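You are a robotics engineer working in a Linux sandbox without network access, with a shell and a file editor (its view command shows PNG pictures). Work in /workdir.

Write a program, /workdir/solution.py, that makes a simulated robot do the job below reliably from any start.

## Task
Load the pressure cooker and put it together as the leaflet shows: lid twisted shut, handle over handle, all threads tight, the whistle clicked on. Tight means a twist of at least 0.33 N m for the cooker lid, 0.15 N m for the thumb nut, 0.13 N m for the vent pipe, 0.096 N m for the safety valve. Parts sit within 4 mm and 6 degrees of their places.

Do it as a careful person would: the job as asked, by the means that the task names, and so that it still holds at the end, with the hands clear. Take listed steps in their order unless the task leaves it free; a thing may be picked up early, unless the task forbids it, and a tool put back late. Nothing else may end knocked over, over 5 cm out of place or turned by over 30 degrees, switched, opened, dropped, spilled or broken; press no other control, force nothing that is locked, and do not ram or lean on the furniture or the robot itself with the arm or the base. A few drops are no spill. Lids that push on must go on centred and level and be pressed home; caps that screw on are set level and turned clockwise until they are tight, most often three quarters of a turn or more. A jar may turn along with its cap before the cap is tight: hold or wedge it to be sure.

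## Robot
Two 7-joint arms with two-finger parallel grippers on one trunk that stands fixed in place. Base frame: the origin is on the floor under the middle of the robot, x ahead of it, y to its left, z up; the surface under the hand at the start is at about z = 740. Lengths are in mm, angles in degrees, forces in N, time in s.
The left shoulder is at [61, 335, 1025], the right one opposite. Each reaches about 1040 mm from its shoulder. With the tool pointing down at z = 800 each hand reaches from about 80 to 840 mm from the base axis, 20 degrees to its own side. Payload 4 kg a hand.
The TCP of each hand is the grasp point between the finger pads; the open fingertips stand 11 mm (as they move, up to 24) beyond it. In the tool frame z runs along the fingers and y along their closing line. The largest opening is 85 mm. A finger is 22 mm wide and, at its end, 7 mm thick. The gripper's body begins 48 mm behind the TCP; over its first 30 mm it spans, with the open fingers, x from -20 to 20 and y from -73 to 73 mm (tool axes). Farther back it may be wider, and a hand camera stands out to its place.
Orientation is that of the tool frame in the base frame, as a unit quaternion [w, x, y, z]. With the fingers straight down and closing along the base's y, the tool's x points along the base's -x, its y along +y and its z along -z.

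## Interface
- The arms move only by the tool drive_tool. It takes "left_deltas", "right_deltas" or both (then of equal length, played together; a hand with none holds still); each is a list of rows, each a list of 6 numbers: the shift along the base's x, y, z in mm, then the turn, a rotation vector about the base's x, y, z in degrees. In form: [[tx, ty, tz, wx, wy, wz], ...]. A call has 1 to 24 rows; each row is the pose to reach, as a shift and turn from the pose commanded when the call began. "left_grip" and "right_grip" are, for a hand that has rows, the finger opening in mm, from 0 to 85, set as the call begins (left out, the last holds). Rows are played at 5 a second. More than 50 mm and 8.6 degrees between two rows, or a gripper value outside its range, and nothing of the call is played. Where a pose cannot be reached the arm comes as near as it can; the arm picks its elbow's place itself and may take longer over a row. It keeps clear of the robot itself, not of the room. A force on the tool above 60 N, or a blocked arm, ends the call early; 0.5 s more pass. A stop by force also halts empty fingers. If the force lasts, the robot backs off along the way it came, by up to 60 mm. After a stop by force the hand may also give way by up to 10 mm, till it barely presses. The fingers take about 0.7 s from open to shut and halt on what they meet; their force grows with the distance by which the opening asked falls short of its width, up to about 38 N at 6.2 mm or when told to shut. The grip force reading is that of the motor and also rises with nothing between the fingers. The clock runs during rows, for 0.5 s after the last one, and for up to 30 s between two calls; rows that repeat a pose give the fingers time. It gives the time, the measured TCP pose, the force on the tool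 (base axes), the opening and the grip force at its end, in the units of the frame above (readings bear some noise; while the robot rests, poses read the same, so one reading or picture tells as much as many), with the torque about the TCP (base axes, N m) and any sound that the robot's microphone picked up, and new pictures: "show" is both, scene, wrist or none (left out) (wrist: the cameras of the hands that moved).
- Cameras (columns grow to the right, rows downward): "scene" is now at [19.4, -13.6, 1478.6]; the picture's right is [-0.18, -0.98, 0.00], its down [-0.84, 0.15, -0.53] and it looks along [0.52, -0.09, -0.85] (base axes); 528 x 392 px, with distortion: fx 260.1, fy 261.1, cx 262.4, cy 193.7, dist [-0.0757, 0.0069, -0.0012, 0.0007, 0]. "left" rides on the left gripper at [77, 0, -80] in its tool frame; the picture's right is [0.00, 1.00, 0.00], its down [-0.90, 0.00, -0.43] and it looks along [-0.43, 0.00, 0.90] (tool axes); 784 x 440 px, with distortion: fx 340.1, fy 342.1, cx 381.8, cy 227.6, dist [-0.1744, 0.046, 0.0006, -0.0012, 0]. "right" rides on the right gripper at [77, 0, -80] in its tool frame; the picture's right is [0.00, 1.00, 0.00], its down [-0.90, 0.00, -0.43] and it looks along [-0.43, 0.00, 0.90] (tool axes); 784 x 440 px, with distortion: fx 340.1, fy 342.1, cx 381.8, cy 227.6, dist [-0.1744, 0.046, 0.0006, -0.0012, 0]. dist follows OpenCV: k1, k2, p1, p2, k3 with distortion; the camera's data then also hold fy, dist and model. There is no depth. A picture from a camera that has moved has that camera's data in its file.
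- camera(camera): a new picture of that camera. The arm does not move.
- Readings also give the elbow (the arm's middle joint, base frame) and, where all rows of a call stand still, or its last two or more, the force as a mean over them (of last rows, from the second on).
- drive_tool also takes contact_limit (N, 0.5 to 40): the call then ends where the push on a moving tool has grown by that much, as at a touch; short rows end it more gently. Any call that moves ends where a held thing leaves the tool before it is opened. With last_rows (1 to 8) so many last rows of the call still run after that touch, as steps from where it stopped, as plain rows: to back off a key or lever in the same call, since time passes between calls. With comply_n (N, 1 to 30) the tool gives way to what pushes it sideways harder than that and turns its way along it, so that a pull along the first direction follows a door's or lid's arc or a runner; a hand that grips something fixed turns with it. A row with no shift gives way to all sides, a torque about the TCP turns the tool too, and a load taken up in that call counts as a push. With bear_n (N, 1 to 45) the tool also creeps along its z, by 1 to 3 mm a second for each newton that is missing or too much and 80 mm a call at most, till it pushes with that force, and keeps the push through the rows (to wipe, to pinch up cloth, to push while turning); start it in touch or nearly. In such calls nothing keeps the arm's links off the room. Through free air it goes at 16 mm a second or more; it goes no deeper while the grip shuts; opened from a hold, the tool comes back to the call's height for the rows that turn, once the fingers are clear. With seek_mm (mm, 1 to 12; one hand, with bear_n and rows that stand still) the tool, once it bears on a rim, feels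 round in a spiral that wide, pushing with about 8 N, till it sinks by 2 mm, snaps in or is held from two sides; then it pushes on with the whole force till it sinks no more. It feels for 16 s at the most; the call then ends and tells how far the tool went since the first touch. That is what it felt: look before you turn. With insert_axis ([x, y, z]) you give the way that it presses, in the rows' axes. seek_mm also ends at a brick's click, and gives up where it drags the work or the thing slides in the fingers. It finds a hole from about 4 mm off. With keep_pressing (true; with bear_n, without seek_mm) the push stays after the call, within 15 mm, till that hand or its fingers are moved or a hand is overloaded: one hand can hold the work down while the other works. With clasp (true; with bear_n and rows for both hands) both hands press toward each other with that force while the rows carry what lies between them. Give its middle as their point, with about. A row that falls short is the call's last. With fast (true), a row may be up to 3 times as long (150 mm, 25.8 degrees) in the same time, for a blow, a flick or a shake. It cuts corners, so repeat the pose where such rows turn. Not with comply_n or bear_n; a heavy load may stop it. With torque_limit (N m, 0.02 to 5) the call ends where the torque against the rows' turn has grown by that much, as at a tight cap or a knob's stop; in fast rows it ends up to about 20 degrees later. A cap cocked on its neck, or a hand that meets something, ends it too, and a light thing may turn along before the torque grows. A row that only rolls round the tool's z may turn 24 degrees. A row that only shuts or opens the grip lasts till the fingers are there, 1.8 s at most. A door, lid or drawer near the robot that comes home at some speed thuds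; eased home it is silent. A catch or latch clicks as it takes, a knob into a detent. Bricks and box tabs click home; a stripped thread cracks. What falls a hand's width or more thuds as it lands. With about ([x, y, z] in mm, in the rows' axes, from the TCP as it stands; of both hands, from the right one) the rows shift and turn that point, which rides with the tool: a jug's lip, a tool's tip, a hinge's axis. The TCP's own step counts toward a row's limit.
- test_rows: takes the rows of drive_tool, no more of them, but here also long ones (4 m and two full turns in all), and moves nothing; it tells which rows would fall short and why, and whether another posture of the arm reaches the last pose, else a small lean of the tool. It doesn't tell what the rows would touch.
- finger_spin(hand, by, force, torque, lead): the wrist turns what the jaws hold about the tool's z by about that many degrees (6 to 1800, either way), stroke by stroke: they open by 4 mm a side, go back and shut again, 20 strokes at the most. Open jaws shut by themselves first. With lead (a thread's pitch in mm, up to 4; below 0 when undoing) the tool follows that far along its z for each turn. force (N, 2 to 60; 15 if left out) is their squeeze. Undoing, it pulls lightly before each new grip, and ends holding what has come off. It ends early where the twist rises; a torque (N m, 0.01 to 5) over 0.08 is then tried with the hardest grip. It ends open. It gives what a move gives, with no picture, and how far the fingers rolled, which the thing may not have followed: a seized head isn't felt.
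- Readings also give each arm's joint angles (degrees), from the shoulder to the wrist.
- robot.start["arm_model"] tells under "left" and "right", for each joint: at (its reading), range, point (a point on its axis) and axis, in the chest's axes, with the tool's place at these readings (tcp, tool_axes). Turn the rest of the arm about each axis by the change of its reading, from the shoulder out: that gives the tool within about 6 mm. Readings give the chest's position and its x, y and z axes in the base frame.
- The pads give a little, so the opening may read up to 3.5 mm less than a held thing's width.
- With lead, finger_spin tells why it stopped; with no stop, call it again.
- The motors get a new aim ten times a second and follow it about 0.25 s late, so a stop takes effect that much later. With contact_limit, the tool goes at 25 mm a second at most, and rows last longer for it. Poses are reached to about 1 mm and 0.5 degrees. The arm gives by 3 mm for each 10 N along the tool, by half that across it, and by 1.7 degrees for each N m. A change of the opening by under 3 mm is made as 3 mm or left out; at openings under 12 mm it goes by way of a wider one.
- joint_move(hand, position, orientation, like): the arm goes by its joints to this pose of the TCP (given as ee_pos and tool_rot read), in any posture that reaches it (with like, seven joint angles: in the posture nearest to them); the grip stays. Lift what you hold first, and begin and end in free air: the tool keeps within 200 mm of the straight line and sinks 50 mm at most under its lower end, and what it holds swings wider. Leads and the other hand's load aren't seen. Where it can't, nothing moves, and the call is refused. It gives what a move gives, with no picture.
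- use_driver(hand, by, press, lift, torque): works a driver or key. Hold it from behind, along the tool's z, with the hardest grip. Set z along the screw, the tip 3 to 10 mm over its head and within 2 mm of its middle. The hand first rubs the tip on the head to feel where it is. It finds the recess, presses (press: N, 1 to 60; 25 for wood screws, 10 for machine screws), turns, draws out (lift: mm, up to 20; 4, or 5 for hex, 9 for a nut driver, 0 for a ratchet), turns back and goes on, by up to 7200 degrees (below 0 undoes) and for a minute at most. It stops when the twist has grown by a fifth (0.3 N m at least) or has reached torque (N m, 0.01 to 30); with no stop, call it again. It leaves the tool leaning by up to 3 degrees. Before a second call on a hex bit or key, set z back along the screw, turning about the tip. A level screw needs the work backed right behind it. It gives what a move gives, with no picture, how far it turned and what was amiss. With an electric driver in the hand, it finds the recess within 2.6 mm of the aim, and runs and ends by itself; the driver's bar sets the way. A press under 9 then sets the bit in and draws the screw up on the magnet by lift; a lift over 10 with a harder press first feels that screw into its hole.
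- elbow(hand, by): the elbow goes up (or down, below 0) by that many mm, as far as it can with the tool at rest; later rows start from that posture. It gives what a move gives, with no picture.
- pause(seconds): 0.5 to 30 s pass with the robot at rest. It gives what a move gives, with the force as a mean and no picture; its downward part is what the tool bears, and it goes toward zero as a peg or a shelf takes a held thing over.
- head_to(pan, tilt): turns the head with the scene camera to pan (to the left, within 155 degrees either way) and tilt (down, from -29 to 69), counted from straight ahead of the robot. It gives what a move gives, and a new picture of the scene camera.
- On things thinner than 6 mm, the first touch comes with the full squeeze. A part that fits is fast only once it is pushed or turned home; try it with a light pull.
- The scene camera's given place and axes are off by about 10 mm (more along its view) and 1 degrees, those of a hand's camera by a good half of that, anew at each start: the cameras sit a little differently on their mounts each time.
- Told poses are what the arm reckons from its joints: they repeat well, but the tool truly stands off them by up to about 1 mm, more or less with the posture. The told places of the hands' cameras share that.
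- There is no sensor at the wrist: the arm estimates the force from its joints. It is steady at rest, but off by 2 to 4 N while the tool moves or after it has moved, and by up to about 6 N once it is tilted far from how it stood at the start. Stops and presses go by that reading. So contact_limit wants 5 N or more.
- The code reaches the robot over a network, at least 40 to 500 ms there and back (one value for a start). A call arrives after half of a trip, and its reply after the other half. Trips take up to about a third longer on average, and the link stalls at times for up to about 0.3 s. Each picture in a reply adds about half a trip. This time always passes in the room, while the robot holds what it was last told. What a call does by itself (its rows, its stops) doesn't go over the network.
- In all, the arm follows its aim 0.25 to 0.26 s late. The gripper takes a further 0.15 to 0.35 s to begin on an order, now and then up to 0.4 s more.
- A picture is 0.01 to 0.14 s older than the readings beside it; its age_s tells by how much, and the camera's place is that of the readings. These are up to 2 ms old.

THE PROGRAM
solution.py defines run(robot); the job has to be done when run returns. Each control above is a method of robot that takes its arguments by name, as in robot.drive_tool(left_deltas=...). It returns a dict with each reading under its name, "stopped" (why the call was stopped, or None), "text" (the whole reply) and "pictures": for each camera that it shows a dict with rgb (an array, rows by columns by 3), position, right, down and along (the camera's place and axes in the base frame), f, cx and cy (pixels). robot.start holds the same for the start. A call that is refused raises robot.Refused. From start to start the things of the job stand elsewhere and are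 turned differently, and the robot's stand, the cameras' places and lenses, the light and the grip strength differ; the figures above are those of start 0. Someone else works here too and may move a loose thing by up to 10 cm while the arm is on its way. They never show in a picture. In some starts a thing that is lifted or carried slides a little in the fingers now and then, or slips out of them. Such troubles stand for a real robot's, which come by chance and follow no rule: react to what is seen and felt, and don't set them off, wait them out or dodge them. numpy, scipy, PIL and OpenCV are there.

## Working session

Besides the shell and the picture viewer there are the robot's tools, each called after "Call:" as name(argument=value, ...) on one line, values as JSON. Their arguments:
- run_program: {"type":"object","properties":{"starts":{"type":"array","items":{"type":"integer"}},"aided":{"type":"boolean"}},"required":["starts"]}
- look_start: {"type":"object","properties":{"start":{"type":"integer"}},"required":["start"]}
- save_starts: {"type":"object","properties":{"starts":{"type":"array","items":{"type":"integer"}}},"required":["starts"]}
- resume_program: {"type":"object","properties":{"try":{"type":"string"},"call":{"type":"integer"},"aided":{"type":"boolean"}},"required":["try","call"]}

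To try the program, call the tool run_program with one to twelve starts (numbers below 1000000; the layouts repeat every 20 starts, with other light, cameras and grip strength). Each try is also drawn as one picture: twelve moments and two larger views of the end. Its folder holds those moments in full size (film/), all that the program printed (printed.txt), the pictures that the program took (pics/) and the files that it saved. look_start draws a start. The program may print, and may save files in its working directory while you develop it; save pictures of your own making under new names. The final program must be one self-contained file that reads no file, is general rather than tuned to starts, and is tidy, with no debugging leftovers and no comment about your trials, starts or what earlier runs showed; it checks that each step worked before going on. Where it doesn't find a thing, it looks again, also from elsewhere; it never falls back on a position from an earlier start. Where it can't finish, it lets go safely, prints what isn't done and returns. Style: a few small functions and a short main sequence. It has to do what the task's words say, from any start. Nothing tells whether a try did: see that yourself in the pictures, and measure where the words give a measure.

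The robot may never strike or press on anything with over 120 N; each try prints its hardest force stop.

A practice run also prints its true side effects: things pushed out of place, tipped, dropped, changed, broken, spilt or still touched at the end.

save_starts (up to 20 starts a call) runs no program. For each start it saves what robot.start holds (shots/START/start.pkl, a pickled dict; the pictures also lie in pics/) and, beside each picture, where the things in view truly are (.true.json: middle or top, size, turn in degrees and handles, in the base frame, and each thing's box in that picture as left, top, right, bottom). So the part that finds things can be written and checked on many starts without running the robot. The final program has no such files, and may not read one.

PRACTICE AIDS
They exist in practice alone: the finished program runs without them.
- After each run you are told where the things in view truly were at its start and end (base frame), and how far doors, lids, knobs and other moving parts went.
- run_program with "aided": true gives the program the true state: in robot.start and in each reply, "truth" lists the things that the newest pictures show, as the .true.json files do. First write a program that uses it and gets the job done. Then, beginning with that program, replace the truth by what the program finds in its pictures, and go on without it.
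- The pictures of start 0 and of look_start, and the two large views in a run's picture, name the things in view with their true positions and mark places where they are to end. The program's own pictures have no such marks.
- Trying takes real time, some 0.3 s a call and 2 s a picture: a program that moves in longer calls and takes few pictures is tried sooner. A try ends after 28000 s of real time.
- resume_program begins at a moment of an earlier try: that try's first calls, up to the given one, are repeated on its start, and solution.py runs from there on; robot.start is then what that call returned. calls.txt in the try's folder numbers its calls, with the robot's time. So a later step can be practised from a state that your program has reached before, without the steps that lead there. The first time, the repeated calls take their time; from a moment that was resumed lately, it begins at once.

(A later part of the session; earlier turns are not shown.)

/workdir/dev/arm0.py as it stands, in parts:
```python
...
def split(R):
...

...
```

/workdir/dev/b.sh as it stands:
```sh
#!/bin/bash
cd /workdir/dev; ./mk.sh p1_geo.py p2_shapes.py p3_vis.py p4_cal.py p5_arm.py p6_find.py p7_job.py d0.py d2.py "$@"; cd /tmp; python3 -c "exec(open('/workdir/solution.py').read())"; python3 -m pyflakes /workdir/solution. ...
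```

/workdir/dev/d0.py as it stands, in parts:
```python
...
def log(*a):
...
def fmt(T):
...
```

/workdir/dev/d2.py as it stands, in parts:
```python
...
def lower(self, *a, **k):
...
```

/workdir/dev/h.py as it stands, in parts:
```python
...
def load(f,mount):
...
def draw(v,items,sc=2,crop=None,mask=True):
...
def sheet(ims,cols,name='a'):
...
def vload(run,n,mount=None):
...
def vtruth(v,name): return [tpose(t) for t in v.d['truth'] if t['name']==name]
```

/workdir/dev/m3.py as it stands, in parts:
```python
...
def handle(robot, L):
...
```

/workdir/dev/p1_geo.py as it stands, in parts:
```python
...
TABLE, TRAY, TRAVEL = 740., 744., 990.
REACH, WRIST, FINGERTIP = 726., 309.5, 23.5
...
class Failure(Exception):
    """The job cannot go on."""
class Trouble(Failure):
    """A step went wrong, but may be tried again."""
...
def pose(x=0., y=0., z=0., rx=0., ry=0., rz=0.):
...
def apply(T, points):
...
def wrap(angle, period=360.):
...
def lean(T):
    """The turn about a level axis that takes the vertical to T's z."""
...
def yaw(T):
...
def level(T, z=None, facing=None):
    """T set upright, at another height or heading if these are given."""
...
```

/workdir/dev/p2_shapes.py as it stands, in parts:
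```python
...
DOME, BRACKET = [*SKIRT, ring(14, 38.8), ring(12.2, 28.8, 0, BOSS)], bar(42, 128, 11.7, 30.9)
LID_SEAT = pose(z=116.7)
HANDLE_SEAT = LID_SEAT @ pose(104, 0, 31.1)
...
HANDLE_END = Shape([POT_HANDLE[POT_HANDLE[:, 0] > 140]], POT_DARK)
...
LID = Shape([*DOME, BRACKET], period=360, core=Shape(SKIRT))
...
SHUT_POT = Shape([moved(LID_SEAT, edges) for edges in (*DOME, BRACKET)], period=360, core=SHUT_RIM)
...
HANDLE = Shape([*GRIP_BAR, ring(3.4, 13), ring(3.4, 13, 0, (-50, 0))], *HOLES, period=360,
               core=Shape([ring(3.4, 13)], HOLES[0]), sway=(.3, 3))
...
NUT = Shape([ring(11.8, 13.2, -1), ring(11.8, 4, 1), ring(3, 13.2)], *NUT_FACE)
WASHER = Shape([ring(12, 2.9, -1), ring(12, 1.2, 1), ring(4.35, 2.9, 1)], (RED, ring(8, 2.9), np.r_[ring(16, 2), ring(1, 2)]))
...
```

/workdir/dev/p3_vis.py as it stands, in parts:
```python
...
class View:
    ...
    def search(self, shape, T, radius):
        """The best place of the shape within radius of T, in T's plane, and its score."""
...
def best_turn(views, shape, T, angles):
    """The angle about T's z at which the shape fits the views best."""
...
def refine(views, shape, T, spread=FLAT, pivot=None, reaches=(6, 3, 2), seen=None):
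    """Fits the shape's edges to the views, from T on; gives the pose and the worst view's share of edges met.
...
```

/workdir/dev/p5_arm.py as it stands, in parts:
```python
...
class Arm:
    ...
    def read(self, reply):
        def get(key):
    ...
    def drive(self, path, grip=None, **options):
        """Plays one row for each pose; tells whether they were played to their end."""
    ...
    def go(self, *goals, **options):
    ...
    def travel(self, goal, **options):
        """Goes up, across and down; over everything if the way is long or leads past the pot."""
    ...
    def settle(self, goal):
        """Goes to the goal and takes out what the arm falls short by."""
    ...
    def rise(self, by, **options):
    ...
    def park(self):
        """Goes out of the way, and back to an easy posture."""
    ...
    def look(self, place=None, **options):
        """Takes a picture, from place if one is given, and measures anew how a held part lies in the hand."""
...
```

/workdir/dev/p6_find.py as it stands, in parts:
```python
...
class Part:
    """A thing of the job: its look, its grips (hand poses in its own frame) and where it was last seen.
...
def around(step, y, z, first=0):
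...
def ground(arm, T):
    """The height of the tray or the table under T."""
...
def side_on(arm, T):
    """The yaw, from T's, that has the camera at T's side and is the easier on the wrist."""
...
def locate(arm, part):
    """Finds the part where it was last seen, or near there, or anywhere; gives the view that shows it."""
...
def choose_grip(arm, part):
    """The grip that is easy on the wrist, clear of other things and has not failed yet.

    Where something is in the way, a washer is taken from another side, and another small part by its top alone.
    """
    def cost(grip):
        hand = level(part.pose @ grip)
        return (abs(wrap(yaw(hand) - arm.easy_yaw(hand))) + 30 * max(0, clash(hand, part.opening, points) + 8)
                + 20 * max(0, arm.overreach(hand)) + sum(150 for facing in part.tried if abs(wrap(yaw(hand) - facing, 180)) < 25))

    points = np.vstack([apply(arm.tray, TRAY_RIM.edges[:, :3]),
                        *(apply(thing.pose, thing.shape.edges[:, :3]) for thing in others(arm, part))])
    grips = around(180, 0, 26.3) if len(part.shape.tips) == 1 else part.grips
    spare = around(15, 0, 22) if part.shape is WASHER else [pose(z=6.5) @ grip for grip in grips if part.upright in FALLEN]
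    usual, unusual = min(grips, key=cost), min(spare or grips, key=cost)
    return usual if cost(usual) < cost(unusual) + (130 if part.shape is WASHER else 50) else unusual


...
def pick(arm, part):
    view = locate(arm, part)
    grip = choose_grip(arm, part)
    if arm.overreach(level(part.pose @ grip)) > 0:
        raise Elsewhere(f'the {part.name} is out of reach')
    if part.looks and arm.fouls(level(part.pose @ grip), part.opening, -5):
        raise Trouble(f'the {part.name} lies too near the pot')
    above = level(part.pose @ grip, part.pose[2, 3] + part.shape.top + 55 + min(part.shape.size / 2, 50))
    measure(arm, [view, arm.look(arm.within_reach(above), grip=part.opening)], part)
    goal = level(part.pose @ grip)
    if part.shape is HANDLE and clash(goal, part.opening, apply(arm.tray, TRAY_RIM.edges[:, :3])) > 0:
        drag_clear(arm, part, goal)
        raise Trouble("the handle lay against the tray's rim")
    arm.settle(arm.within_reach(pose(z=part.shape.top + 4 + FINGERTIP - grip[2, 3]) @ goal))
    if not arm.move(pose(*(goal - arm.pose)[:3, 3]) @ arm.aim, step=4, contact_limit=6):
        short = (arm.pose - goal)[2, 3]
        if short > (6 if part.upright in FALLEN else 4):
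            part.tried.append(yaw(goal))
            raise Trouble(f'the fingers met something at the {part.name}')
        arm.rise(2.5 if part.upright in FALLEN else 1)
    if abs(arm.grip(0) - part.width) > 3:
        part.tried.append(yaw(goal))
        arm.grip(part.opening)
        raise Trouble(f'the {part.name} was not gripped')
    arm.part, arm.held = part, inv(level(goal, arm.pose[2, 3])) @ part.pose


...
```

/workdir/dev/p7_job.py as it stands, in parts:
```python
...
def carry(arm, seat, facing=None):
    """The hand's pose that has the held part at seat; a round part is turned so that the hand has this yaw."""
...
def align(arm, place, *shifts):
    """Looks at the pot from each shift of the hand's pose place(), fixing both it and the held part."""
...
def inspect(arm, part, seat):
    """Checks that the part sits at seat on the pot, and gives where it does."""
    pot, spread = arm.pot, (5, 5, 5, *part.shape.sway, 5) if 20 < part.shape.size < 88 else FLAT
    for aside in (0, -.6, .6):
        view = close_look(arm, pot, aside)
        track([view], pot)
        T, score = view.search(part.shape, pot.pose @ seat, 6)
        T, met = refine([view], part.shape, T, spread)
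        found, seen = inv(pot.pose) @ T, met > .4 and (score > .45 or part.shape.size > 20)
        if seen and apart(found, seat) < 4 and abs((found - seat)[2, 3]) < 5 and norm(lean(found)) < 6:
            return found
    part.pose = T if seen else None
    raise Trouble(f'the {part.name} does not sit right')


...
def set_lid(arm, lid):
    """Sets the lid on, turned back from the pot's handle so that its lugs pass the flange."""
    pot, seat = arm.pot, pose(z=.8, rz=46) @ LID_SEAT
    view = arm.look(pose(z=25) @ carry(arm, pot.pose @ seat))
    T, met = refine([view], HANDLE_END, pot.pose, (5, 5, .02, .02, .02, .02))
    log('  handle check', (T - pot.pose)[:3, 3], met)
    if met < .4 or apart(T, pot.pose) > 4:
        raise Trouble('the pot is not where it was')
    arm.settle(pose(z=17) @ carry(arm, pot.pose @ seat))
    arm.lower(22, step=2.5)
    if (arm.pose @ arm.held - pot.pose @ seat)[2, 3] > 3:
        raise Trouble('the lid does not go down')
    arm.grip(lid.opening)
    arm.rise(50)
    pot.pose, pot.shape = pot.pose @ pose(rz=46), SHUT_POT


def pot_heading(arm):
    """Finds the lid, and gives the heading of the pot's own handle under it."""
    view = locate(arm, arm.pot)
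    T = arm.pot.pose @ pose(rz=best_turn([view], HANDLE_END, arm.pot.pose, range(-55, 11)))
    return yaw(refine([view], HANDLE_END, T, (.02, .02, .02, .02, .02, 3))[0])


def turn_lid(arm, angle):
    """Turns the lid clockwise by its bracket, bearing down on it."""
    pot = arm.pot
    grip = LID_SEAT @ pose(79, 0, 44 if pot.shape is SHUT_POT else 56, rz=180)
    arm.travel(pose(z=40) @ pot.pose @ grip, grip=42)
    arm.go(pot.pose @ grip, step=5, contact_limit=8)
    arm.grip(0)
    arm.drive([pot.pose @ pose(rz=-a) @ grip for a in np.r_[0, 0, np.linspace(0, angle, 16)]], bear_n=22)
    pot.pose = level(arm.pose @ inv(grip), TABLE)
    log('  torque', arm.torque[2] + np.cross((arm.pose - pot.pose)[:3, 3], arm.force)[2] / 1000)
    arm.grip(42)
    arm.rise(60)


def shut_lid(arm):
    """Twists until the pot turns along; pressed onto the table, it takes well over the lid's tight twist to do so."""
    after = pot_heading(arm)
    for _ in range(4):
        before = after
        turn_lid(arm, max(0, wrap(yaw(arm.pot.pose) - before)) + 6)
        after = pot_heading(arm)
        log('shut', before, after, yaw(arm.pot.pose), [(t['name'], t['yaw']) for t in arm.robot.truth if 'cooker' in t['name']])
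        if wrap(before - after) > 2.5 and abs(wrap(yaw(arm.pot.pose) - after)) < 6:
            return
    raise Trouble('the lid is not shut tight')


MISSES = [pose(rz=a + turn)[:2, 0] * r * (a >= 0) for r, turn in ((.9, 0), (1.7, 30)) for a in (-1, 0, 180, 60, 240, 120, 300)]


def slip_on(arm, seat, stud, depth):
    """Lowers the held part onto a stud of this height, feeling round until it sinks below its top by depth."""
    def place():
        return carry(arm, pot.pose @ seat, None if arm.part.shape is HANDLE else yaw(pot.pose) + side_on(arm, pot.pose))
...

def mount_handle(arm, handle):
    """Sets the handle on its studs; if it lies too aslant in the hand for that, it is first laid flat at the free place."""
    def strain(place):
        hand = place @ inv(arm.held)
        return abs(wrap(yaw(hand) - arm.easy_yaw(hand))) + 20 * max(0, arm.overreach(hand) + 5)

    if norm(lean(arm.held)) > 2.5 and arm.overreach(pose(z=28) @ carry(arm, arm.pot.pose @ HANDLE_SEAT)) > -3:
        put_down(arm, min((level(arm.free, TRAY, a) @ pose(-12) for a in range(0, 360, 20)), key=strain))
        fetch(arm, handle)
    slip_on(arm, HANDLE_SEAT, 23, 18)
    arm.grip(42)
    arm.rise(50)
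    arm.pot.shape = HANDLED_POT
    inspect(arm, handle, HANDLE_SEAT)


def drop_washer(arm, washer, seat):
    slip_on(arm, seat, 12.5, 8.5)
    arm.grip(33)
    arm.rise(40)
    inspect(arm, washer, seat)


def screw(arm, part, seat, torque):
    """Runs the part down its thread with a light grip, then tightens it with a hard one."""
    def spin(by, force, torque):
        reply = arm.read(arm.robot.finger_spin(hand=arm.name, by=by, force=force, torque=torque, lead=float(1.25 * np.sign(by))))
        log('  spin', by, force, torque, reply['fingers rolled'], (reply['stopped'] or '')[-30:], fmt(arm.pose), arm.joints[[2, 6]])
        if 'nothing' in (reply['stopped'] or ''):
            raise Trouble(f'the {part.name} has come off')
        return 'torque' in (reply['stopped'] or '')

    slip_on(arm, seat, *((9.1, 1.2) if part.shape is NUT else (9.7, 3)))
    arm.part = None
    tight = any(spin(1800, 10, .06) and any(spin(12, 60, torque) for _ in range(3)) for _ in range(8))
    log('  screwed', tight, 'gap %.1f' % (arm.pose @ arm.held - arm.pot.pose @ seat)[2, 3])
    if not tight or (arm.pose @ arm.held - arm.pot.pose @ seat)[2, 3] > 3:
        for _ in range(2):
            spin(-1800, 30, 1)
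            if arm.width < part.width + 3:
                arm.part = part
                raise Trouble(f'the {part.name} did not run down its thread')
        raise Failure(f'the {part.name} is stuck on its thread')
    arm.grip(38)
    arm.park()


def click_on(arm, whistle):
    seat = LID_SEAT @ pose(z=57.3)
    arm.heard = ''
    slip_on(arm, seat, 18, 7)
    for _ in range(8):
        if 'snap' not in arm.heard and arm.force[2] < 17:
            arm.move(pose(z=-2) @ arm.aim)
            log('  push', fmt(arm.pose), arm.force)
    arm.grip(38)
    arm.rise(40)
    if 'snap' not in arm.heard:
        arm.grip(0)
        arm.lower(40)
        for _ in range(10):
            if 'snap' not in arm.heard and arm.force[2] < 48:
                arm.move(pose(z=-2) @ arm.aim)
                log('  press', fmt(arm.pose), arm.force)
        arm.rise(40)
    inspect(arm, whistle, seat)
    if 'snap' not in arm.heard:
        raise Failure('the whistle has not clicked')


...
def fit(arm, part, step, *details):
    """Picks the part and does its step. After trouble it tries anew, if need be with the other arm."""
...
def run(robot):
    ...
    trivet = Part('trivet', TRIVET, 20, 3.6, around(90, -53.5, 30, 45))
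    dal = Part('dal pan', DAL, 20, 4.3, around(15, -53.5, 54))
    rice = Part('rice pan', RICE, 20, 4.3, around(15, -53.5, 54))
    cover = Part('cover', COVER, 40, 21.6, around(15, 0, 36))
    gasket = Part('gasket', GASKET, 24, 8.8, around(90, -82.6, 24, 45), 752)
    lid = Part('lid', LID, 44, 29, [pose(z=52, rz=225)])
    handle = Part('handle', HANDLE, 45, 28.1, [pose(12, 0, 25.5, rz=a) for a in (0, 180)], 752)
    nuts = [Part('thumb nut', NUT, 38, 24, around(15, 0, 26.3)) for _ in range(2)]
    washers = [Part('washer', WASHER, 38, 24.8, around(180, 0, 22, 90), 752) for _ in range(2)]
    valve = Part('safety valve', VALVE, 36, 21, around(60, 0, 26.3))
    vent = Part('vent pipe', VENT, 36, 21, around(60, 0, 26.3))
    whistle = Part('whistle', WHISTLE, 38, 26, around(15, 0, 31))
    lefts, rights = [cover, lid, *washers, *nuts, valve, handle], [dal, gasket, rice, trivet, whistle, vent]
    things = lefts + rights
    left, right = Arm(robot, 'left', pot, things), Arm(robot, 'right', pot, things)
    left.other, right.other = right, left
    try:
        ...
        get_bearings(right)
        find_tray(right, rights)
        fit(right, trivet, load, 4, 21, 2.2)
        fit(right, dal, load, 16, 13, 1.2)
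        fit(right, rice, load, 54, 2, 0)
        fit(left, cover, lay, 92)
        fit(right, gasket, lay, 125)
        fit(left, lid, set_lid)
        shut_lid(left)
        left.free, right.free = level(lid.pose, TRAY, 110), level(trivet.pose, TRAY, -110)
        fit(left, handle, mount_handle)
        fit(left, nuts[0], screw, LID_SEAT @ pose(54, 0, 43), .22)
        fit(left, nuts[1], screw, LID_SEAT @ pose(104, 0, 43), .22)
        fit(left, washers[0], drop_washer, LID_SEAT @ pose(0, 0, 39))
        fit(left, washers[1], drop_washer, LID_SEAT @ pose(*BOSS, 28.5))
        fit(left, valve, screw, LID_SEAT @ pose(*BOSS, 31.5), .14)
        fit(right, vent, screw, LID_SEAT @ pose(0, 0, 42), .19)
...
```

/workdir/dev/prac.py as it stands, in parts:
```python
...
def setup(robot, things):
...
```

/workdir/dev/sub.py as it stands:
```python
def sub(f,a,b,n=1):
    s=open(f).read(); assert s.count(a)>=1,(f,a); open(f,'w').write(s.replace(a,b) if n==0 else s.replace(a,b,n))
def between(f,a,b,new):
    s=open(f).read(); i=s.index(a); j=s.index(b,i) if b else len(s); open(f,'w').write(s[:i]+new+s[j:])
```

Call:
resume_program(try="034_start84", call=184)

```text
start 84: the program ran to its end; ended at 426 s after 28 calls; force stops 0; side effects: none; picture: runs/039_start84/film.png
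truly, at the start (base frame, mm): pressure cooker middle [499.0, 81.0, 805.0], turned -102.0 degrees; ring trivet middle [386.0, -177.0, 752.0], turned -91.0 degrees; dal pan middle [546.0, -207.0, 765.0], turned -91.0 degrees; rice pan middle [390.0, -336.0, 765.0], turned -91.0 degrees; pan cover middle [393.0, 290.0, 757.0], turned -90.0 degrees; gasket middle [546.0, -207.0, 755.0], turned -91.0 degrees; lid handle middle [546.0, 252.0, 758.0], turned -90.0 degrees; fibre washer middle [361.0, 493.0, 753.0], turned -90.0 degrees; fibre washer middle [361.0, 441.0, 753.0], turned -90.0 degrees; cooker lid middle [546.0, 405.0, 770.0], turned 180.0 degrees; thumb nut middle [414.0, 490.0, 750.0], turned -90.0 degrees; thumb nut middle [414.0, 438.0, 750.0], turned -90.0 degrees; vent pipe middle [594.0, -366.0, 760.0], turned -91.0 degrees; safety valve middle [341.0, 379.0, 752.0], turned 144.0 degrees; whistle weight middle [519.0, -364.0, 761.0], turned -91.0 degrees; cooker pans tray middle [481.0, -259.0, 746.0], turned -91.0 degrees
truly, at the end (base frame, mm): pressure cooker middle [501.0, 79.0, 805.0], turned -107.0 degrees; lid handle middle [546.0, 252.0, 758.0], turned -90.0 degrees; fibre washer middle [361.0, 493.0, 753.0], turned -90.0 degrees; fibre washer middle [361.0, 441.0, 753.0], turned -90.0 degrees; cooker lid middle [467.0, 89.0, 883.0], turned -107.0 degrees; thumb nut middle [414.0, 490.0, 750.0], turned -90.0 degrees; thumb nut middle [414.0, 438.0, 750.0], turned -90.0 degrees; vent pipe middle [594.0, -366.0, 760.0], turned -91.0 degrees; safety valve middle [341.0, 379.0, 752.0], turned 144.0 degrees; whistle weight middle [519.0, -364.0, 761.0], turned -91.0 degrees; cooker pans tray middle [481.0, -259.0, 746.0], turned -91.0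 degrees; cooker lid tray middle [486.0, 372.0, 746.0], turned -90.0 degrees
rel 45.725046234430195
w 28.8 [446.5 93.3 909.8] y-101.2 t0.3 [ 0.8  1.7 -0.3]
[447.0 92.8 920.9] y-101.2 t0.2 [ 0.1  2.3 -4.3]
[446.3 93.1 909.8] y-101.2 t0.1 [-1.7  1.1 -4. ] 
rel 45.54636643091433
42 41.8 z 901.6 T 0.10 
38 37.6 z 901.7 T 0.15 
34 33.8 z 901.4 T 0.15 
30 29.7 z 901.2 T 0.18 
26 25.7 z 901.4 T 0.20 
16 16.0 z 901.1 T 0.37 
6 6.2 z 901.0 T 0.42 
2 2.1 z 900.9 T 0.43 
-2 -1.2 z 900.6 T 0.94 
-6 -4.9 z 900.8 T 1.33 
pot -11.963928182282803 -17.197965314443504 lid -16.558567687048846
```

```bash
cd /workdir/runs; for d in 028_* 034_*; do echo "$d $(awk '/^==/{printf "|%s ", substr($2,1,3)} /^  spin/{printf "%s%s ", int($5), ($0 ~ /torque/ ? "!" : "")} /^  slip/{for(i=1;i<=NF;i++) if($i=="gap") printf "g%s ", $(i+1)} /screwed/{printf "[%s] ", $4}' $d/dev.txt | sed -E 's/\|(tri|dal|ric|cov|gas|lid) //g')"; done; grep -B1 -A8 "finger_spin" 034_start82/log.txt | grep -E "finger_spin|stopped|rolled|strokes" | head -12 | cut -c1-250
```

```text
028_start61 |han g0.7 |thu g7.1 830 900 383! 1! |thu g7.5 820 720 605! 12 1! |was g0.4 |was g1.2 |saf g4.5 860 193! 1! |ven g9.1 g4.0 960 113! 1! |whi g1.3 
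028_start64 |han g0.3 |thu g7.0 840 720 553! 1! |thu g7.2 830 720 587! 12 1! |was g2.0 |was g0.7 |saf 
028_start66 |han g0.1 |thu g8.4 130 0 0 0 0 0 0 0 
028_start68 |han g-0.1 |thu g7.4 810 730 588! 1! |thu g7.3 810 720 604! 12 1! |was g2.0 |was g0.8 |saf g4.9 840 193! 1! |ven g4.1 750 321! 1! |whi g1.6 
028_start69 |han g-0.2 |thu g7.4 820 720 604! 12 1! |thu g7.5 810 720 604! 12 1! |was g12.6 g1.8 |was g12.1 g0.5 |saf g4.7 850 193! 1! |ven g3.6 920 152! 1! |whi g1.3 
028_start70 |han g0.2 |thu g7.5 830 720 587! 12 1! |thu g7.2 820 900 424! 12 1! |was g1.6 |was g0.9 |saf g4.5 850 193! 1! |ven g4.3 750 321! 1! |whi g1.6 
028_start78 |han g-0.4 |thu g7.2 850 730 578! 12 1! |thu g7.4 840 730 579! 12 1! |was g0.6 |was g0.8 |saf g4.9 880 153! 1! |ven g4.3 980 71! 1! |whi g1.6 
028_start83 |han g-0.1 |thu g7.0 830 720 563! 1! |thu g7.1 820 720 604! 12 1! |was g2.1 |was g0.9 |saf g4.7 860 193! 1! |ven g4.4 960 104! 1! |whi g1.7 
034_start65 |han g-0.0 |thu g7.8 860 720 553! 1! [0.5] |thu g7.7 840 720 587! 12 1! [1.9] |was g1.8 |was g0.7 |saf g4.7 880 143! 1! [1.2] |ven g4.0 970 71! 1! [1.1] |whi g15.5 g16.4 g2.0 
034_start71 |han g0.2 |thu g7.2 840 720 552! 1! [2.7] |thu g7.3 830 720 588! 12 1! [1.4] |was 
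034_start72 |han g-0.2 |thu g7.6 661 720 720 120! 12 12 1! [4.2] -820 -720 
034_start73 |han g-0.4 |thu g7.1 830 720 553! 1! [1.9] |thu g7.1 820 720 604! 12 1! [-1.0] |was g0.6 |was g1.6 |saf g4.9 860 193! 1! [1.6] |ven g4.2 950 119! 1! [1.7] |whi g1.9 
034_start74 |han g-0.1 |thu g9.0 g9.2 g12.2 g9.1 g9.2 g9.4 g9.2 g9.3 g12.1 g9.0 g12.0 g11.4 g9.1 g12.2 g7.1 810 720 605! 12 12 1! [2.0] |thu g7.3 800 720 605! 12 1! [3.8] -930 -720 
034_start75 |han g0.4 |thu g7.0 830 730 553! 1! [3.0] |thu g7.0 830 900 407! 12 1! [3.4] -900 -710 
034_start76 |han g0.5 
034_start77 |han g-0.6 |thu g6.7 840 720 604! 12 1! [2.9] |thu g6.9 830 720 579! 12 1! [4.6] -910 -720 
034_start79 |han g-0.5 |thu g7.0 870 720 552! 1! [2.7] |thu g6.6 860 720 553! 1! [4.1] -940 -720 
034_start82 |han g0.8 |thu g6.8 870 720 514 2! 12 2! [0.1] |thu g7.5 860 720 553! 1! [2.8] |was g12.5 g2.7 |was g1.1 |saf g4.9 890 153! 1! [2.2] |ven g3.6 980 72! 1! [0.0] |whi g1.4 
034_start84 
034_start86 |han g-0.1 |thu g7.5 850 720 578! 12 1! [3.1] -780 -720 
stopped in row 7 (left hand): the force on the tool changed by as much as was asked; the commanded pose now lies on the row's line, as far along as the tool got
#237 finger_spin {'hand': 'left', 'by': 1800, 'force': 10, 'torque': 0.06, 'lead': 1.25}
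strokes: 6
#238 finger_spin {'hand': 'left', 'by': 1800, 'force': 10, 'torque': 0.06, 'lead': 1.25}
strokes: 5
#239 finger_spin {'hand': 'left', 'by': 1800, 'force': 10, 'torque': 0.06, 'lead': 1.25}
strokes: 5
#240 finger_spin {'hand': 'left', 'by': 1800, 'force': 10, 'torque': 0.06, 'lead': 1.25}
stopped: the twist at the wrist rose to the torque asked for
#241 finger_spin {'hand': 'left', 'by': 12, 'force': 60, 'torque': 0.22, 'lead': 1.25}
strokes: 1
#242 finger_spin {'hand': 'left', 'by': 12, 'force': 60, 'torque': 0.22, 'lead': 1.25}
```

```bash
cd /workdir/dev; grep -A28 '== handle' ../runs/034_start76/dev.txt | cut -c1-190
```

```text
== handle #191 t307
  measure [193, 195] [714.7 225.1 752.0] y-165.3 t0.0 err [ 0.1  0.  -0. ] -0.3 met 0.89 0.97
  picked #200 w 28.0 held [-12.0 0.0 -25.6] y-0.0 t0.0 yaw -166 j7 -17
  #204 held [-12.1 -0.1 -25.6] y0.2 t0.1 | [612.7 41.2 957.8] y-19.1 t0.3 err [-0.9  0.3 -0.2] -0.1
  track [204] [507.3 19.6 856.7] y-19.1 t0.0 err [-0.6  0.7 -0.3] -0.1 met 0.92
  #206 held [-12.6 0.1 -25.2] y0.2 t0.5 | [604.9 -14.0 917.4] y-19.1 t0.6 err [-0.7  0.1  0.4] -0.1
  lower #210 True [606.0 -14.0 888.3] y-19.1 t0.4 [0.1 0.2 2.2]
  slip [ 0. -0.] gap 0.5 [0.1 0.2 2.2] [0.2 0.7 0.5]
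  track [215] [507.8 19.5 856.7] y-18.7 t0.0 err [-0.2  0.6 -0.3] 0.3 met 0.88
  track [217] [507.6 19.3 856.7] y-18.7 t0.0 err [-0.4  0.4 -0.3] 0.3 met 0.87
  track [219] [507.6 19.3 856.7] y-18.8 t0.0 err [-0.4  0.4 -0.3] 0.2 met 0.87
  !inspect #219: the handle does not sit right
  locate 224 [507.6 19.6 856.7] y-18.7 t0.0 err [-0.4  0.7 -0.3] 0.3 met 0.86
  spot 226 handle 340 None
  spot 228 handle 340 None
  spot 230 handle 340 None
  spot 232 handle 340 None
  spot 234 handle 340 None
  !locate #234: the handle is not to be seen
  !locate #234: the handle is not to be seen
  !pick #234: the handle is not to be seen
  locate 240 [508.6 19.6 856.7] y-18.9 t0.0 err [ 0.7  0.7 -0.3] 0.1 met 0.86
  spot 242 handle 340 None
  spot 244 handle 340 None
  spot 246 handle 340 None
  spot 248 handle 340 None
  spot 250 handle 340 None
  !locate #250: the handle is not to be seen
  !locate #250: the handle is not to be seen
```

```bash
cd /workdir/dev; cat > y1.py <<'E'
exec(open('/workdir/dev/h.py').read())
import re
for run in sorted(glob.glob('/workdir/runs/034_*')+glob.glob('/workdir/runs/028_*')):
    txt=open(run+'/dev.txt').read(); run=run.split('/')[-1]
    m=re.search(r'== handle.*?slip.*?\n((?:  track \[\d+\].*?\n)+)',txt,re.S)
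    if not m: continue
    for n,x,y,a in re.findall(r'track \[(\d+)\] \[(\S+) (\S+) \S+\] y(\S+)',m.group(1)):
        v=vload(run,int(n)); pot=pose(float(x),float(y),TABLE,rz=float(a)); seat=pot@HANDLE_SEAT
        sp=(5,5,5,.3,3,5)
        T,score=v.search(HANDLE,seat,6)
        out=[]
        for S in (T,seat):
            F,met=refine([v],HANDLE,S,sp); d=inv(seat)@F
            out.append('%s y%.1f t%.1f met %.2f'%(d[:3,3],yaw(d),norm(lean(d)),met))
        print(run,n,'search %.2f y%.0f'%(score,yaw(inv(seat)@T)),*out,sep=' | ')
E
python3 y1.py
```

```text
028_start61 | 232 | search 0.50 y2 | [ 0.4  0.5 -1.4] y-0.2 t0.2 met 0.89 | [ 0.3  0.3 -0.6] y-0.1 t0.7 met 0.87
028_start64 | 215 | search 0.33 y-0 | [ 0.  -0.1 -0.5] y0.5 t0.1 met 0.89 | [ 0.1 -0.1 -0.6] y0.5 t0.1 met 0.90
028_start66 | 244 | search 0.32 y2 | [ 0.2  1.8 -2.8] y1.4 t1.2 met 0.57 | [ 0.1 -0.  -0.9] y0.3 t0.2 met 0.90
028_start68 | 215 | search 0.33 y2 | [ 0.8  0.9 -1.9] y-0.6 t0.5 met 0.83 | [ 0.8  1.  -2.1] y-0.7 t0.6 met 0.83
028_start69 | 215 | search 0.30 y2 | [ 1.7  3.3 -9.3] y0.5 t0.5 met 0.72 | [ 1.7  0.4 -1.3] y-1.1 t3.5 met 0.78
028_start70 | 226 | search 0.23 y-10 | [-0.4 -0.4  2.2] y-10.2 t1.1 met 0.35 | [ 1.3  1.2 -3.1] y-0.6 t1.5 met 0.92
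028_start70 | 228 | search 0.36 y-1 | [ 2.1  1.1 -2.8] y-0.4 t0.8 met 0.90 | [ 2.1  1.1 -2.8] y-0.4 t0.7 met 0.90
028_start78 | 228 | search 0.36 y-0 | [ 1.1  0.8 -2.7] y0.2 t0.6 met 0.84 | [ 1.1  0.9 -2.9] y0.2 t0.7 met 0.84
028_start83 | 232 | search 0.34 y2 | [-0.2 -0.1 -0.4] y0.6 t0.4 met 0.88 | [-0.2 -0.  -0.6] y0.6 t0.4 met 0.88
034_start65 | 231 | search 0.29 y5 | [-0.3  1.9 -2.8] y1.9 t0.9 met 0.56 | [-0.4 -0.2 -0.4] y0.7 t1.0 met 0.83
034_start71 | 231 | search 0.40 y2 | [ 0.4  1.9 -2.6] y1.1 t0.9 met 0.57 | [ 0.2  0.1 -0.3] y0.2 t0.7 met 0.87
034_start72 | 239 | search 0.32 y-1 | [ 1.4  1.2 -3.2] y-0.3 t1.6 met 0.94 | [ 1.4  1.1 -3.1] y-0.3 t1.5 met 0.93
034_start73 | 214 | search 0.41 y2 | [ 0.9  0.4 -1.7] y0.4 t0.1 met 0.90 | [ 0.9  0.4 -1.7] y0.4 t0.1 met 0.90
034_start74 | 225 | search 0.44 y2 | [ 0.4  1.5 -2. ] y1.1 t0.5 met 0.61 | [ 0.5  0.3 -0.8] y0.1 t0.4 met 0.84
034_start75 | 213 | search 0.26 y152 | [ 6.1 -2.6 -3.9] y152.8 t2.0 met 0.31 | [ 1.2  0.8 -2.1] y-0.4 t1.1 met 0.90
034_start75 | 215 | search 0.28 y2 | [ 1.6  0.4 -1.4] y-0.2 t0.7 met 0.86 | [ 1.9  0.8 -2.3] y-0.3 t0.9 met 0.90
034_start76 | 215 | search 0.22 y12 | [ 0.7 -3.1 -0. ] y12.1 t0.2 met 0.19 | [ 1.3  1.3 -3.1] y-0.9 t1.4 met 0.89
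034_start76 | 217 | search 0.26 y-18 | [ 2.3 -3.6  1.1] y-16.9 t0.4 met 0.31 | [ 1.9  1.1 -2.4] y-0.7 t0.5 met 0.90
034_start76 | 219 | search 0.24 y-15 | [-2.7 -3.2 -3.8] y-16.1 t0.0 met 0.21 | [ 0.6  1.  -2.1] y-0.9 t1.4 met 0.93
034_start77 | 216 | search 0.38 y-0 | [ 0.1  0.3 -0.6] y0.1 t0.8 met 0.81 | [-0.  -0.   0.2] y0.3 t1.3 met 0.85
034_start79 | 218 | search 0.29 y-3 | [ 1.5  2.5 -5.9] y-1.4 t2.9 met 0.71 | [ 1.5  1.4 -4.3] y-0.4 t1.6 met 0.89
034_start82 | 218 | search 0.24 y-3 | [-0.2  1.  -3. ] y-0.6 t1.7 met 0.77 | [ 0.2  0.5 -1.2] y-0.1 t0.0 met 0.86
034_start86 | 216 | search 0.35 y2 | [ 0.4  1.3 -3.2] y-0.1 t0.1 met 0.78 | [ 0.4  0.3 -0.3] y0.0 t0.4 met 0.85
```

```bash
cd /workdir/dev; grep -A14 '== washer' ../runs/034_start71/dev.txt | cut -c1-190 | head -24; for r in 034_start82 034_start73 034_start65 028_start61 028_start68 028_start69 028_start70 028_start78 028_start83; do echo $r $(grep -A8 '== washer' ../runs/$r/dev.txt | grep -E 'picked|held' | sed -E 's/.*held (\[[^]]*\]).*/\1/' | tr '\n' ' '); done
```

```text
== washer #282 t898
  measure [284, 286] [416.8 314.8 752.0] y-0.0 t0.0 err [-0.2 -0.2 -0. ] met 1.00 0.94
  picked #291 w 24.8 held [-0.0 -0.0 -23.8] y-180.0 t0.0 yaw -180 j7 -5
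  #293 drive_tool: heard: thud | stopped in row 15 (left hand): the held thing left the tool; 
  #294 drive_tool: heard: thud
  locate 297 [480.8 -45.3 856.7] y-4.5 t0.0 err [-0.3 -0.5 -0.3] -0.5 met 0.89
  spot 299 washer 15 None
  spot 299 washer 140 None
  spot 301 washer 340 None
  spot 303 washer 340 None
  spot 305 washer 340 None
  spot 307 washer 340 None
  spot 309 washer 340 None
  !locate #309: the washer is not to be seen
  !locate #309: the washer is not to be seen
034_start82 [-0.0 0.0 -22.0] [0.6 -0.0 -22.0] [0.8 -0.2 -22.0] [-0.0 0.0 -24.0] [0.3 -0.1 -24.0] [0.3 -0.2 -24.0]
034_start73 [-0.0 0.0 -23.5] [0.1 -0.1 -23.5] [0.1 -0.1 -23.5] [-0.0 0.0 -22.1] [-0.2 -0.1 -22.1] [-0.6 -0.2 -22.1]
034_start65 [0.0 0.0 -22.6] [-0.2 0.1 -22.6] [-0.3 0.3 -22.6] [-0.0 0.0 -24.3] [-0.5 0.1 -24.3] [-0.7 0.4 -24.3]
028_start61 [-0.0 0.0 -23.8] [1.4 -0.2 -23.8] [0.7 -0.3 -23.8] [0.0 -0.0 -21.6] [-0.1 -0.2 -21.6] [0.1 -0.2 -21.6]
028_start68 [0.0 0.0 -22.2] [-1.6 0.1 -22.2] [-1.5 0.2 -22.2] [-0.0 0.0 -24.0] [-1.5 -0.0 -24.0] [-1.2 -0.0 -24.0]
028_start69 [-0.0 0.0 -22.2] [0.4 -0.2 -22.2] [0.6 -0.4 -22.2] [-0.0 0.0 -22.4] [0.2 -0.2 -22.4] [0.5 -0.2 -22.4]
028_start70 [-0.0 0.0 -22.4] [-1.2 -0.0 -22.4] [-1.1 -0.6 -22.4] [-0.0 0.0 -23.9] [-0.3 -0.0 -23.9] [-0.4 -0.1 -23.9]
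028_start78 [-0.0 0.0 -23.9] [-1.6 -0.0 -23.9] [-2.0 -0.2 -23.9] [-0.0 0.0 -22.0] [-0.6 0.1 -22.0] [-0.4 0.0 -22.0]
028_start83 [-0.0 0.0 -22.0] [0.2 -0.1 -22.0] [0.3 0.1 -22.0] [-0.0 -0.0 -23.9] [-0.1 -0.0 -23.9] [-0.1 -0.1 -23.9]
```

```bash
cd /workdir/dev; ./lg.sh 034_start71 284 294 left | cut -c1-250; cat > y2.py <<'E'
exec(open('/workdir/dev/h.py').read())
ims=[]
for run,n in (('034_start71',284),('034_start71',286)):
    v=vload(run,n); T=vtruth(v,'fibre washer')
    ims.append(draw(v,[],sc=2,crop=(np.array([416.8,314.8,752.]),(640,520)),mask=False))
    print([(t['name'],t['centre'],t['size'],t['yaw']) for t in v.d['truth'] if 'washer' in t['name'] or 'block' in t['name']])
sheet(ims,2)
E
python3 y2.py
```

```text
#284 camera {camera: left} |  F  T  w 
#285 {deltas: ([25.3, 52.1, -30.7, 0.0, 0.0, 3.1], 4), grip: 38.0} | [416.6, 314.9, 816.5] F [-1.2, 1.6, -0.5] T [-0.36, -0.12, 0.13] w 38.4
#286 camera {camera: left} |  F  T  w 
#287 {deltas: ([-0.2, 0.1, -33.5, 0.0, 0.0, -0.0], 3)} | [416.4, 314.9, 782.3] F [-1.4, 0.2, 0.1] T [-0.09, -0.28, 0.11] w 38.4
#288 {deltas: ([0.4, -0.1, 0.1, 0.0, 0.0, 0.0], 1)} | [417.6, 315.0, 782.4] F [-1.8, 1.4, 0.5] T [-0.26, -0.28, -0.01] w 38.4
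#289 {deltas: ([-0.8, -0.2, -0.0, 0.0, 0.0, 0.0], 1)} | [416.4, 314.2, 782.3] F [-0.4, 1.6, -0.2] T [-0.23, -0.07, 0.03] w 38.4
#290 {contact_limit: 6, deltas: ([0.4, 0.6, -8.3, 0.0, 0.0, 0.0], 3)} | [416.7, 314.9, 774.4] F [-0.3, 0.9, 0.4] T [-0.33, -0.01, 0.07] w 38.4
#291 {deltas: ([0.0, 0.0, 0.0, 0.0, 0.0, 0.0], 1), grip: 0.0} | [417.5, 315.2, 775.8] F [-2.1, 1.7, 2.7] T [-0.2, -0.28, -0.02] w 24.8
#292 {deltas: ([0.0, 0.0, 40.0, 0.0, 0.0, 0.0], 2)} | [417.4, 314.7, 814.6] F [-2.2, -2.1, -1.7] T [0.3, -0.37, -0.17] w 24.8
#293 {deltas: ([63.7, -360.1, 147.8, 0.0, 0.0, -94.9], 21)} | [457.5, 86.5, 990.2] F [0.0, 0.5, -1.2] T [-0.14, 0.04, -0.01] w 0.0 heard: thud stopped in row 15 (left hand): the held thing left the tool; the commanded pose is now the measured one
#294 {deltas: ([0.0, 0.0, 40.0, -0.0, -0.0, 0.0], 2)} | [457.6, 86.5, 1030.4] F [-1.5, -0.5, -1.8] T [-0.01, -0.29, -0.07] w 0.0 heard: thud
[('fibre washer', [415.0, 367.0, 753.0], [25.0, 25.0, 3.0], -88.0), ('fibre washer', [417.0, 315.0, 753.0], [25.0, 25.0, 3.0], -88.0)]
[('fibre washer', [415.0, 367.0, 753.0], [25.0, 25.0, 3.0], -88.0), ('fibre washer', [417.0, 315.0, 753.0], [25.0, 25.0, 3.0], -88.0)]
```

View /workdir/pics/a.png

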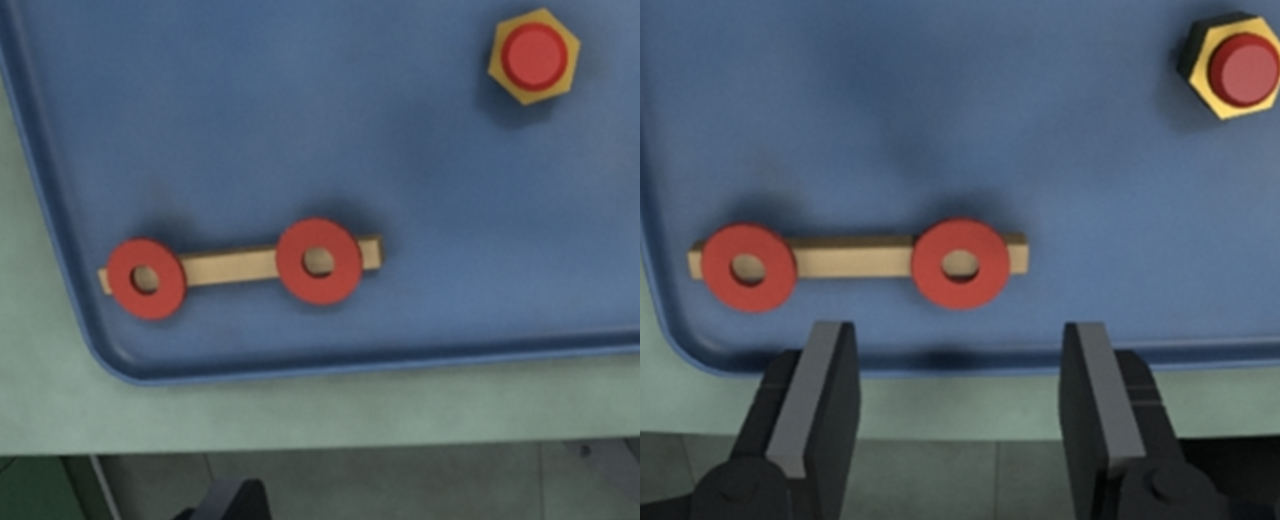

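```bash
cd /workdir/dev; for r in 034_start82 034_start73 034_start65 034_start71 028_start61 028_start64 028_start68 028_start69 028_start70 028_start78 028_start83; do echo $r $(grep -A3 '== washer' ../runs/$r/dev.txt | grep -E 'picked|measure' | sed -E 's/.*measure [^]]*\] (\[[^]]*\]).*/\1/; s/.*held \[\S+ \S+ (\S+)\].* yaw (\S+).*/\1 yaw \2;/' | tr '\n' ' '); done
cat > y3.py <<'E'
exec(open('/workdir/dev/h.py').read())
import json
for s in range(20):
    ts={}
    for f in glob.glob(f'/workdir/shots/{s}/**/*.true.json',recursive=True):
        d=json.load(open(f)); d=d if isinstance(d,list) else d.get('things',d)
        for t in d: ts[(t['name'],tuple(t['centre']))]=t
    tray=[t for t in ts.values() if t['name']=='cooker lid tray']
    if not tray: continue
    T=pose(*tray[0]['centre'][:2],rz=tray[0]['yaw']+90)
    print(s,'tray',tray[0]['centre'],tray[0]['yaw'],[(t['name'][-6:],apply(inv(T),t['centre'])[:2].round().tolist(),t['yaw']) for t in ts.values() if t['name'] in('fibre washer',)],[ (t['name'][-5:],apply(inv(T),t['centre'])[:2].round().tolist()) for t in ts.values() if t['name'] in('thumb nut','safety valve')])
E
python3 y3.py
```

```text
034_start82 [317.0 450.7 752.0] -22.0 yaw -90; [321.8 398.7 752.0] -24.0 yaw -150;
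034_start73 [404.1 448.3 752.0] -23.5 yaw -165; [402.3 500.4 752.0] -22.1 yaw -90;
034_start65 [328.0 424.5 752.0] -22.6 yaw -90; [325.3 372.4 752.0] -24.3 yaw -165;
034_start71 [416.8 314.8 752.0] -23.8 yaw -180;
028_start61 [464.8 386.6 752.0] -23.8 yaw -170; [466.6 438.9 752.0] -21.6 yaw -90;
028_start64 [360.7 493.1 752.0] -21.8 yaw -90; [361.1 441.5 752.0] -23.8 yaw -160;
028_start68 [403.3 441.6 752.0] -22.2 yaw -90; [403.5 389.4 752.0] -24.0 yaw -170;
028_start69 [467.7 478.9 752.0] -22.2 yaw -90; [466.3 530.7 752.0] -22.4 yaw -90;
028_start70 [481.9 548.4 752.0] -22.4 yaw -90; [478.9 496.5 752.0] -23.9 yaw -160;
028_start78 [418.3 382.0 752.0] -23.9 yaw -170; [410.9 434.0 752.0] -22.0 yaw -90;
028_start83 [457.1 349.8 752.0] -22.0 yaw -90; [457.5 297.7 752.0] -23.9 yaw 170;
4 tray [486.0, 372.0, 746.0] -90.0 [('washer', [-125.0, 121.0], -90.0), ('washer', [-125.0, 69.0], -90.0)] [('b nut', [-72.0, 118.0]), ('b nut', [-72.0, 66.0]), ('valve', [-145.0, 7.0])]
5 tray [447.0, 298.0, 746.0] -93.0 [('washer', [-125.0, 121.0], -93.0), ('washer', [-126.0, 69.0], -93.0)] [('b nut', [-73.0, 117.0]), ('b nut', [-73.0, 65.0]), ('valve', [-146.0, 22.0])]
13 tray [530.0, 383.0, 746.0] -88.0 [('washer', [-124.0, 121.0], -88.0), ('washer', [-124.0, 69.0], -88.0)] [('b nut', [-71.0, 119.0]), ('b nut', [-71.0, 67.0]), ('valve', [-99.0, 7.0])]
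15 tray [533.0, 323.0, 746.0] -92.0 [('washer', [-125.0, 122.0], -92.0), ('washer', [-125.0, 70.0], -92.0)] [('b nut', [-72.0, 119.0]), ('b nut', [-71.0, 67.0]), ('valve', [-70.0, 16.0])]
16 tray [551.0, 337.0, 746.0] -84.0 [('washer', [-126.0, 120.0], -84.0), ('washer', [-126.0, 68.0], -84.0)] [('b nut', [-73.0, 117.0]), ('b nut', [-73.0, 65.0]), ('valve', [-110.0, 14.0])]
17 tray [488.0, 307.0, 746.0] -88.0 [('washer', [-126.0, 120.0], -88.0), ('washer', [-126.0, 68.0], -88.0)] [('b nut', [-73.0, 118.0]), ('b nut', [-73.0, 66.0]), ('valve', [-81.0, 25.0])]
```

```bash
cd /workdir/dev; cat > z1.py <<'E'
from sub import *
f='p7_job.py'
sub(f,"""        T, score = view.search(part.shape, pot.pose @ seat, 6)
        T, met = refine([view], part.shape, T, spread)
""","""        best, score = view.search(part.shape, pot.pose @ seat, 6)
        T, met = max((refine([view], part.shape, start, spread) for start in (best, pot.pose @ seat)), key=lambda fit: fit[1])
""")
between(f,"def pot_heading","def mount_handle",'''def pot_heading(arm):
    """Finds the lid, and gives the heading of the pot's own handle under it."""
    view = locate(arm, arm.pot)
    T = arm.pot.pose @ pose(rz=best_turn([view], HANDLE_END, arm.pot.pose, range(-55, 21)))
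    return yaw(refine([view], HANDLE_END, T, (.02, .02, .02, .02, .02, 3))[0])


def take_lid(arm, grip):
    goal = arm.pot.pose @ LID_SEAT @ grip
    arm.travel(pose(z=40) @ goal, grip=43)
    arm.go(goal, step=5, contact_limit=8)
    arm.grip(0)


def turn_lid(arm, angle):
    """Turns the lid clockwise by its bracket, bearing down on it."""
    pot, grip = arm.pot, pose(79, 0, 44, rz=180)
    take_lid(arm, grip)
    arm.drive([pot.pose @ pose(rz=-a) @ LID_SEAT @ grip for a in np.r_[0, 0, np.linspace(0, angle, 16)]], bear_n=22)
    pot.pose = level(arm.pose @ inv(grip), TABLE)
    log('  torque', arm.torque[2] + np.cross((arm.pose - pot.pose)[:3, 3], arm.force)[2] / 1000)
    arm.grip(43)
    arm.rise(60)


def reseat_lid(arm, lid):
    take_lid(arm, pose(z=1) @ lid.grips[0])
    arm.rise(12)
    arm.lower(17)
    arm.grip(43)
    arm.rise(50)


def shut_lid(arm, lid):
    """Twists until the pot turns along; pressed onto the table, it takes well over the lid's tight twist to do so.

    A lid that runs past the pot's handle has caught late: it is turned back and seated anew.
    """
    after = pot_heading(arm)
    for _ in range(5):
        before = after
        turn_lid(arm, max(0, wrap(yaw(arm.pot.pose) - before)) + 6)
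        after = pot_heading(arm)
        offset = wrap(yaw(arm.pot.pose) - after)
        log('shut', before, after, yaw(arm.pot.pose), [(t['name'], t['yaw']) for t in arm.robot.truth if 'cooker' in t['name']])
        if offset < -3.5:
            turn_lid(arm, offset - LID_OPEN)
            reseat_lid(arm, lid)
            after = pot_heading(arm)
        elif offset < 5 and wrap(before - after) > 2.5:
            return
    raise Failure('the lid is not shut tight')


MISSES = [(0, 0), (0, 3), *(pose(rz=a + turn)[:2, 0] * r * (a >= 0)
                            for r, turn in ((.9, 0), (1.7, 30)) for a in (-1, 0, 180, 60, 240, 120, 300)), (0, 0)]


def slip_on(arm, seat, top, depth):
    """Lowers the held part onto a stud whose top stands so high over seat, and feels round until it sinks by depth.

    The part may have slid in the fingers, so the second touch is aimed aside, to feel how high the top is.
    """
    def place():
        return carry(arm, pot.pose @ seat, None if arm.part.shape is HANDLE else yaw(pot.pose) + side_on(arm, pot.pose))

    pot = arm.pot
    if arm.part.shape is HANDLE:
        align(arm, place, (apply(inv(place()) @ pot.pose, [70, 0, 0])[0] + 35, 55, 70))
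        arm.look(pose(z=top + 6) @ place())
    else:
        align(arm, place, (0, 0, top + 31), (0, 0, top + 6))
    for miss in MISSES:
        arm.settle(pose(z=top + 4.5) @ place() @ pose(*miss))
        arm.lower(top + 7.5, step=1.5)
        gap = (arm.pose - place())[2, 3]
        log('  slip', miss, 'gap %.1f' % gap, arm.force, (inv(place()) @ arm.pose)[:3, 3])
        if gap < top - depth:
            return
        top = max(top, gap)
        arm.rise(3)
    raise Trouble(f'the {arm.part.name} does not go onto its stud')


''')
sub(f,"pose(z=.8, rz=46)","pose(z=.8, rz=LID_OPEN)"); sub(f,"pot.pose @ pose(rz=46)","pot.pose @ pose(rz=LID_OPEN)")
sub('p2_shapes.py',"LID_SEAT = pose(z=116.7)","LID_SEAT, LID_OPEN = pose(z=116.7), 46.")
sub(f,"shut_lid(left)","shut_lid(left, lid)")
sub(f,"slip_on(arm, seat, 12.5, 8.5)","slip_on(arm, seat, 12.5, 4.5)")
sub(f,"around(180, 0, 22, 90)","around(180, 0, 19, 90)")
between(f,"def screw(","def click_on",'''def screw(arm, part, seat, torque):
    """Runs the part down its thread with a light grip, then tightens it with a hard one; if it binds early, it is undone."""
    def spin(by, force, torque):
        reply = arm.read(arm.robot.finger_spin(hand=arm.name, by=by, force=force, torque=torque, lead=float(1.25 * np.sign(by))))
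        log('  spin', by, force, torque, reply['fingers rolled'], (reply['stopped'] or '')[-30:], fmt(arm.pose), arm.joints[[2, 6]])
        if 'nothing' in (reply['stopped'] or ''):
            raise Trouble(f'the {part.name} has come off')
        turns.append(float(reply['fingers rolled']) / 360)
        return 'torque' in (reply['stopped'] or '')

    top, depth, thread = (9., 1.5, 4.7) if part.shape is NUT else (9.5, 3, 2.2)
    slip_on(arm, seat, top, depth)
    arm.part, turns = None, []
    tight = any(spin(1800, 10, .06) and any(spin(12, 60, torque) for _ in range(3)) for _ in range(8))
    log('  screwed', tight, 'turns %.1f' % sum(turns))
    if not tight or sum(turns) < thread:
        for _ in range(4):
            spin(-1800, 30, 1)
            if arm.width < part.width + 3:
                arm.part = part
                raise Trouble(f'the {part.name} did not run down its thread')
        raise Failure(f'the {part.name} is stuck on its thread')
    arm.grip(38)
    arm.park()


''')
f='p6_find.py'
sub(f,"(130 if part.shape is WASHER else 50)","(220 if part.shape is WASHER else 50)")
sub(f,"""    goal = level(part.pose @ grip)
    if part.shape is HANDLE""","""    goal = level(part.pose @ grip)
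    goal[2, 3] = max(goal[2, 3], ground(arm, goal) + FINGERTIP - 1.5)
    if part.shape is HANDLE""")
E
PYTHONPATH=. python3 z1.py; grep -n "fingers rolled" ../runs/034_start82/log.txt | head -3; grep -n "spin" ../runs/034_start72/dev.txt | cut -c1-150
```

```text
4137:fingers rolled: 870.0
4162:fingers rolled: 720.0
4187:fingers rolled: 514.0
90:  spin 1800 10 0.06 661.0  [618.0 45.0 933.1] y-16.4 t0.4 [-35.2 155.8]
91:  spin 1800 10 0.06 720.0  [617.7 44.4 931.3] y-16.6 t0.5 [-35.5 155.4]
92:  spin 1800 10 0.06 720.0  [617.3 44.4 929.8] y-16.8 t0.8 [-35.6 155.1]
93:  spin 1800 10 0.06 120.0 t rose to the torque asked for [617.6 44.9 929.8] y71.6 t0.9 [-18.   73.6]
94:  spin 12 60 0.22 12.0  [617.8 44.8 929.9] y59.9 t0.8 [-20.5  84.5]
95:  spin 12 60 0.22 12.0  [617.8 44.8 930.1] y48.8 t0.6 [-22.8  94.7]
96:  spin 12 60 0.22 1.0 t rose to the torque asked for [618.2 44.8 930.4] y44.4 t0.6 [-23.6  98.7]
98:  spin -1800 30 1 -820.0  [617.8 44.3 933.0] y-35.2 t0.3 [  31.4 -159.5]
99:  spin -1800 30 1 -720.0  [618.0 44.2 935.2] y-35.0 t0.4 [  29.8 -160. ]
```

```bash
cd /workdir/dev; cat > x3.py <<'E'
def run(robot):
    robot, pot, left, right = setup(robot, [])
    pot.shape = SHUT_POT
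    lid = Part('lid', LID, 44, 29, [pose(z=52, rz=225)])
    shut_lid(left, lid)
    left.park()
E
python3 mkprac.py x3.py 034_start84:184; ./b.sh prac.py
```

```text
034_start84 184 362.2
```

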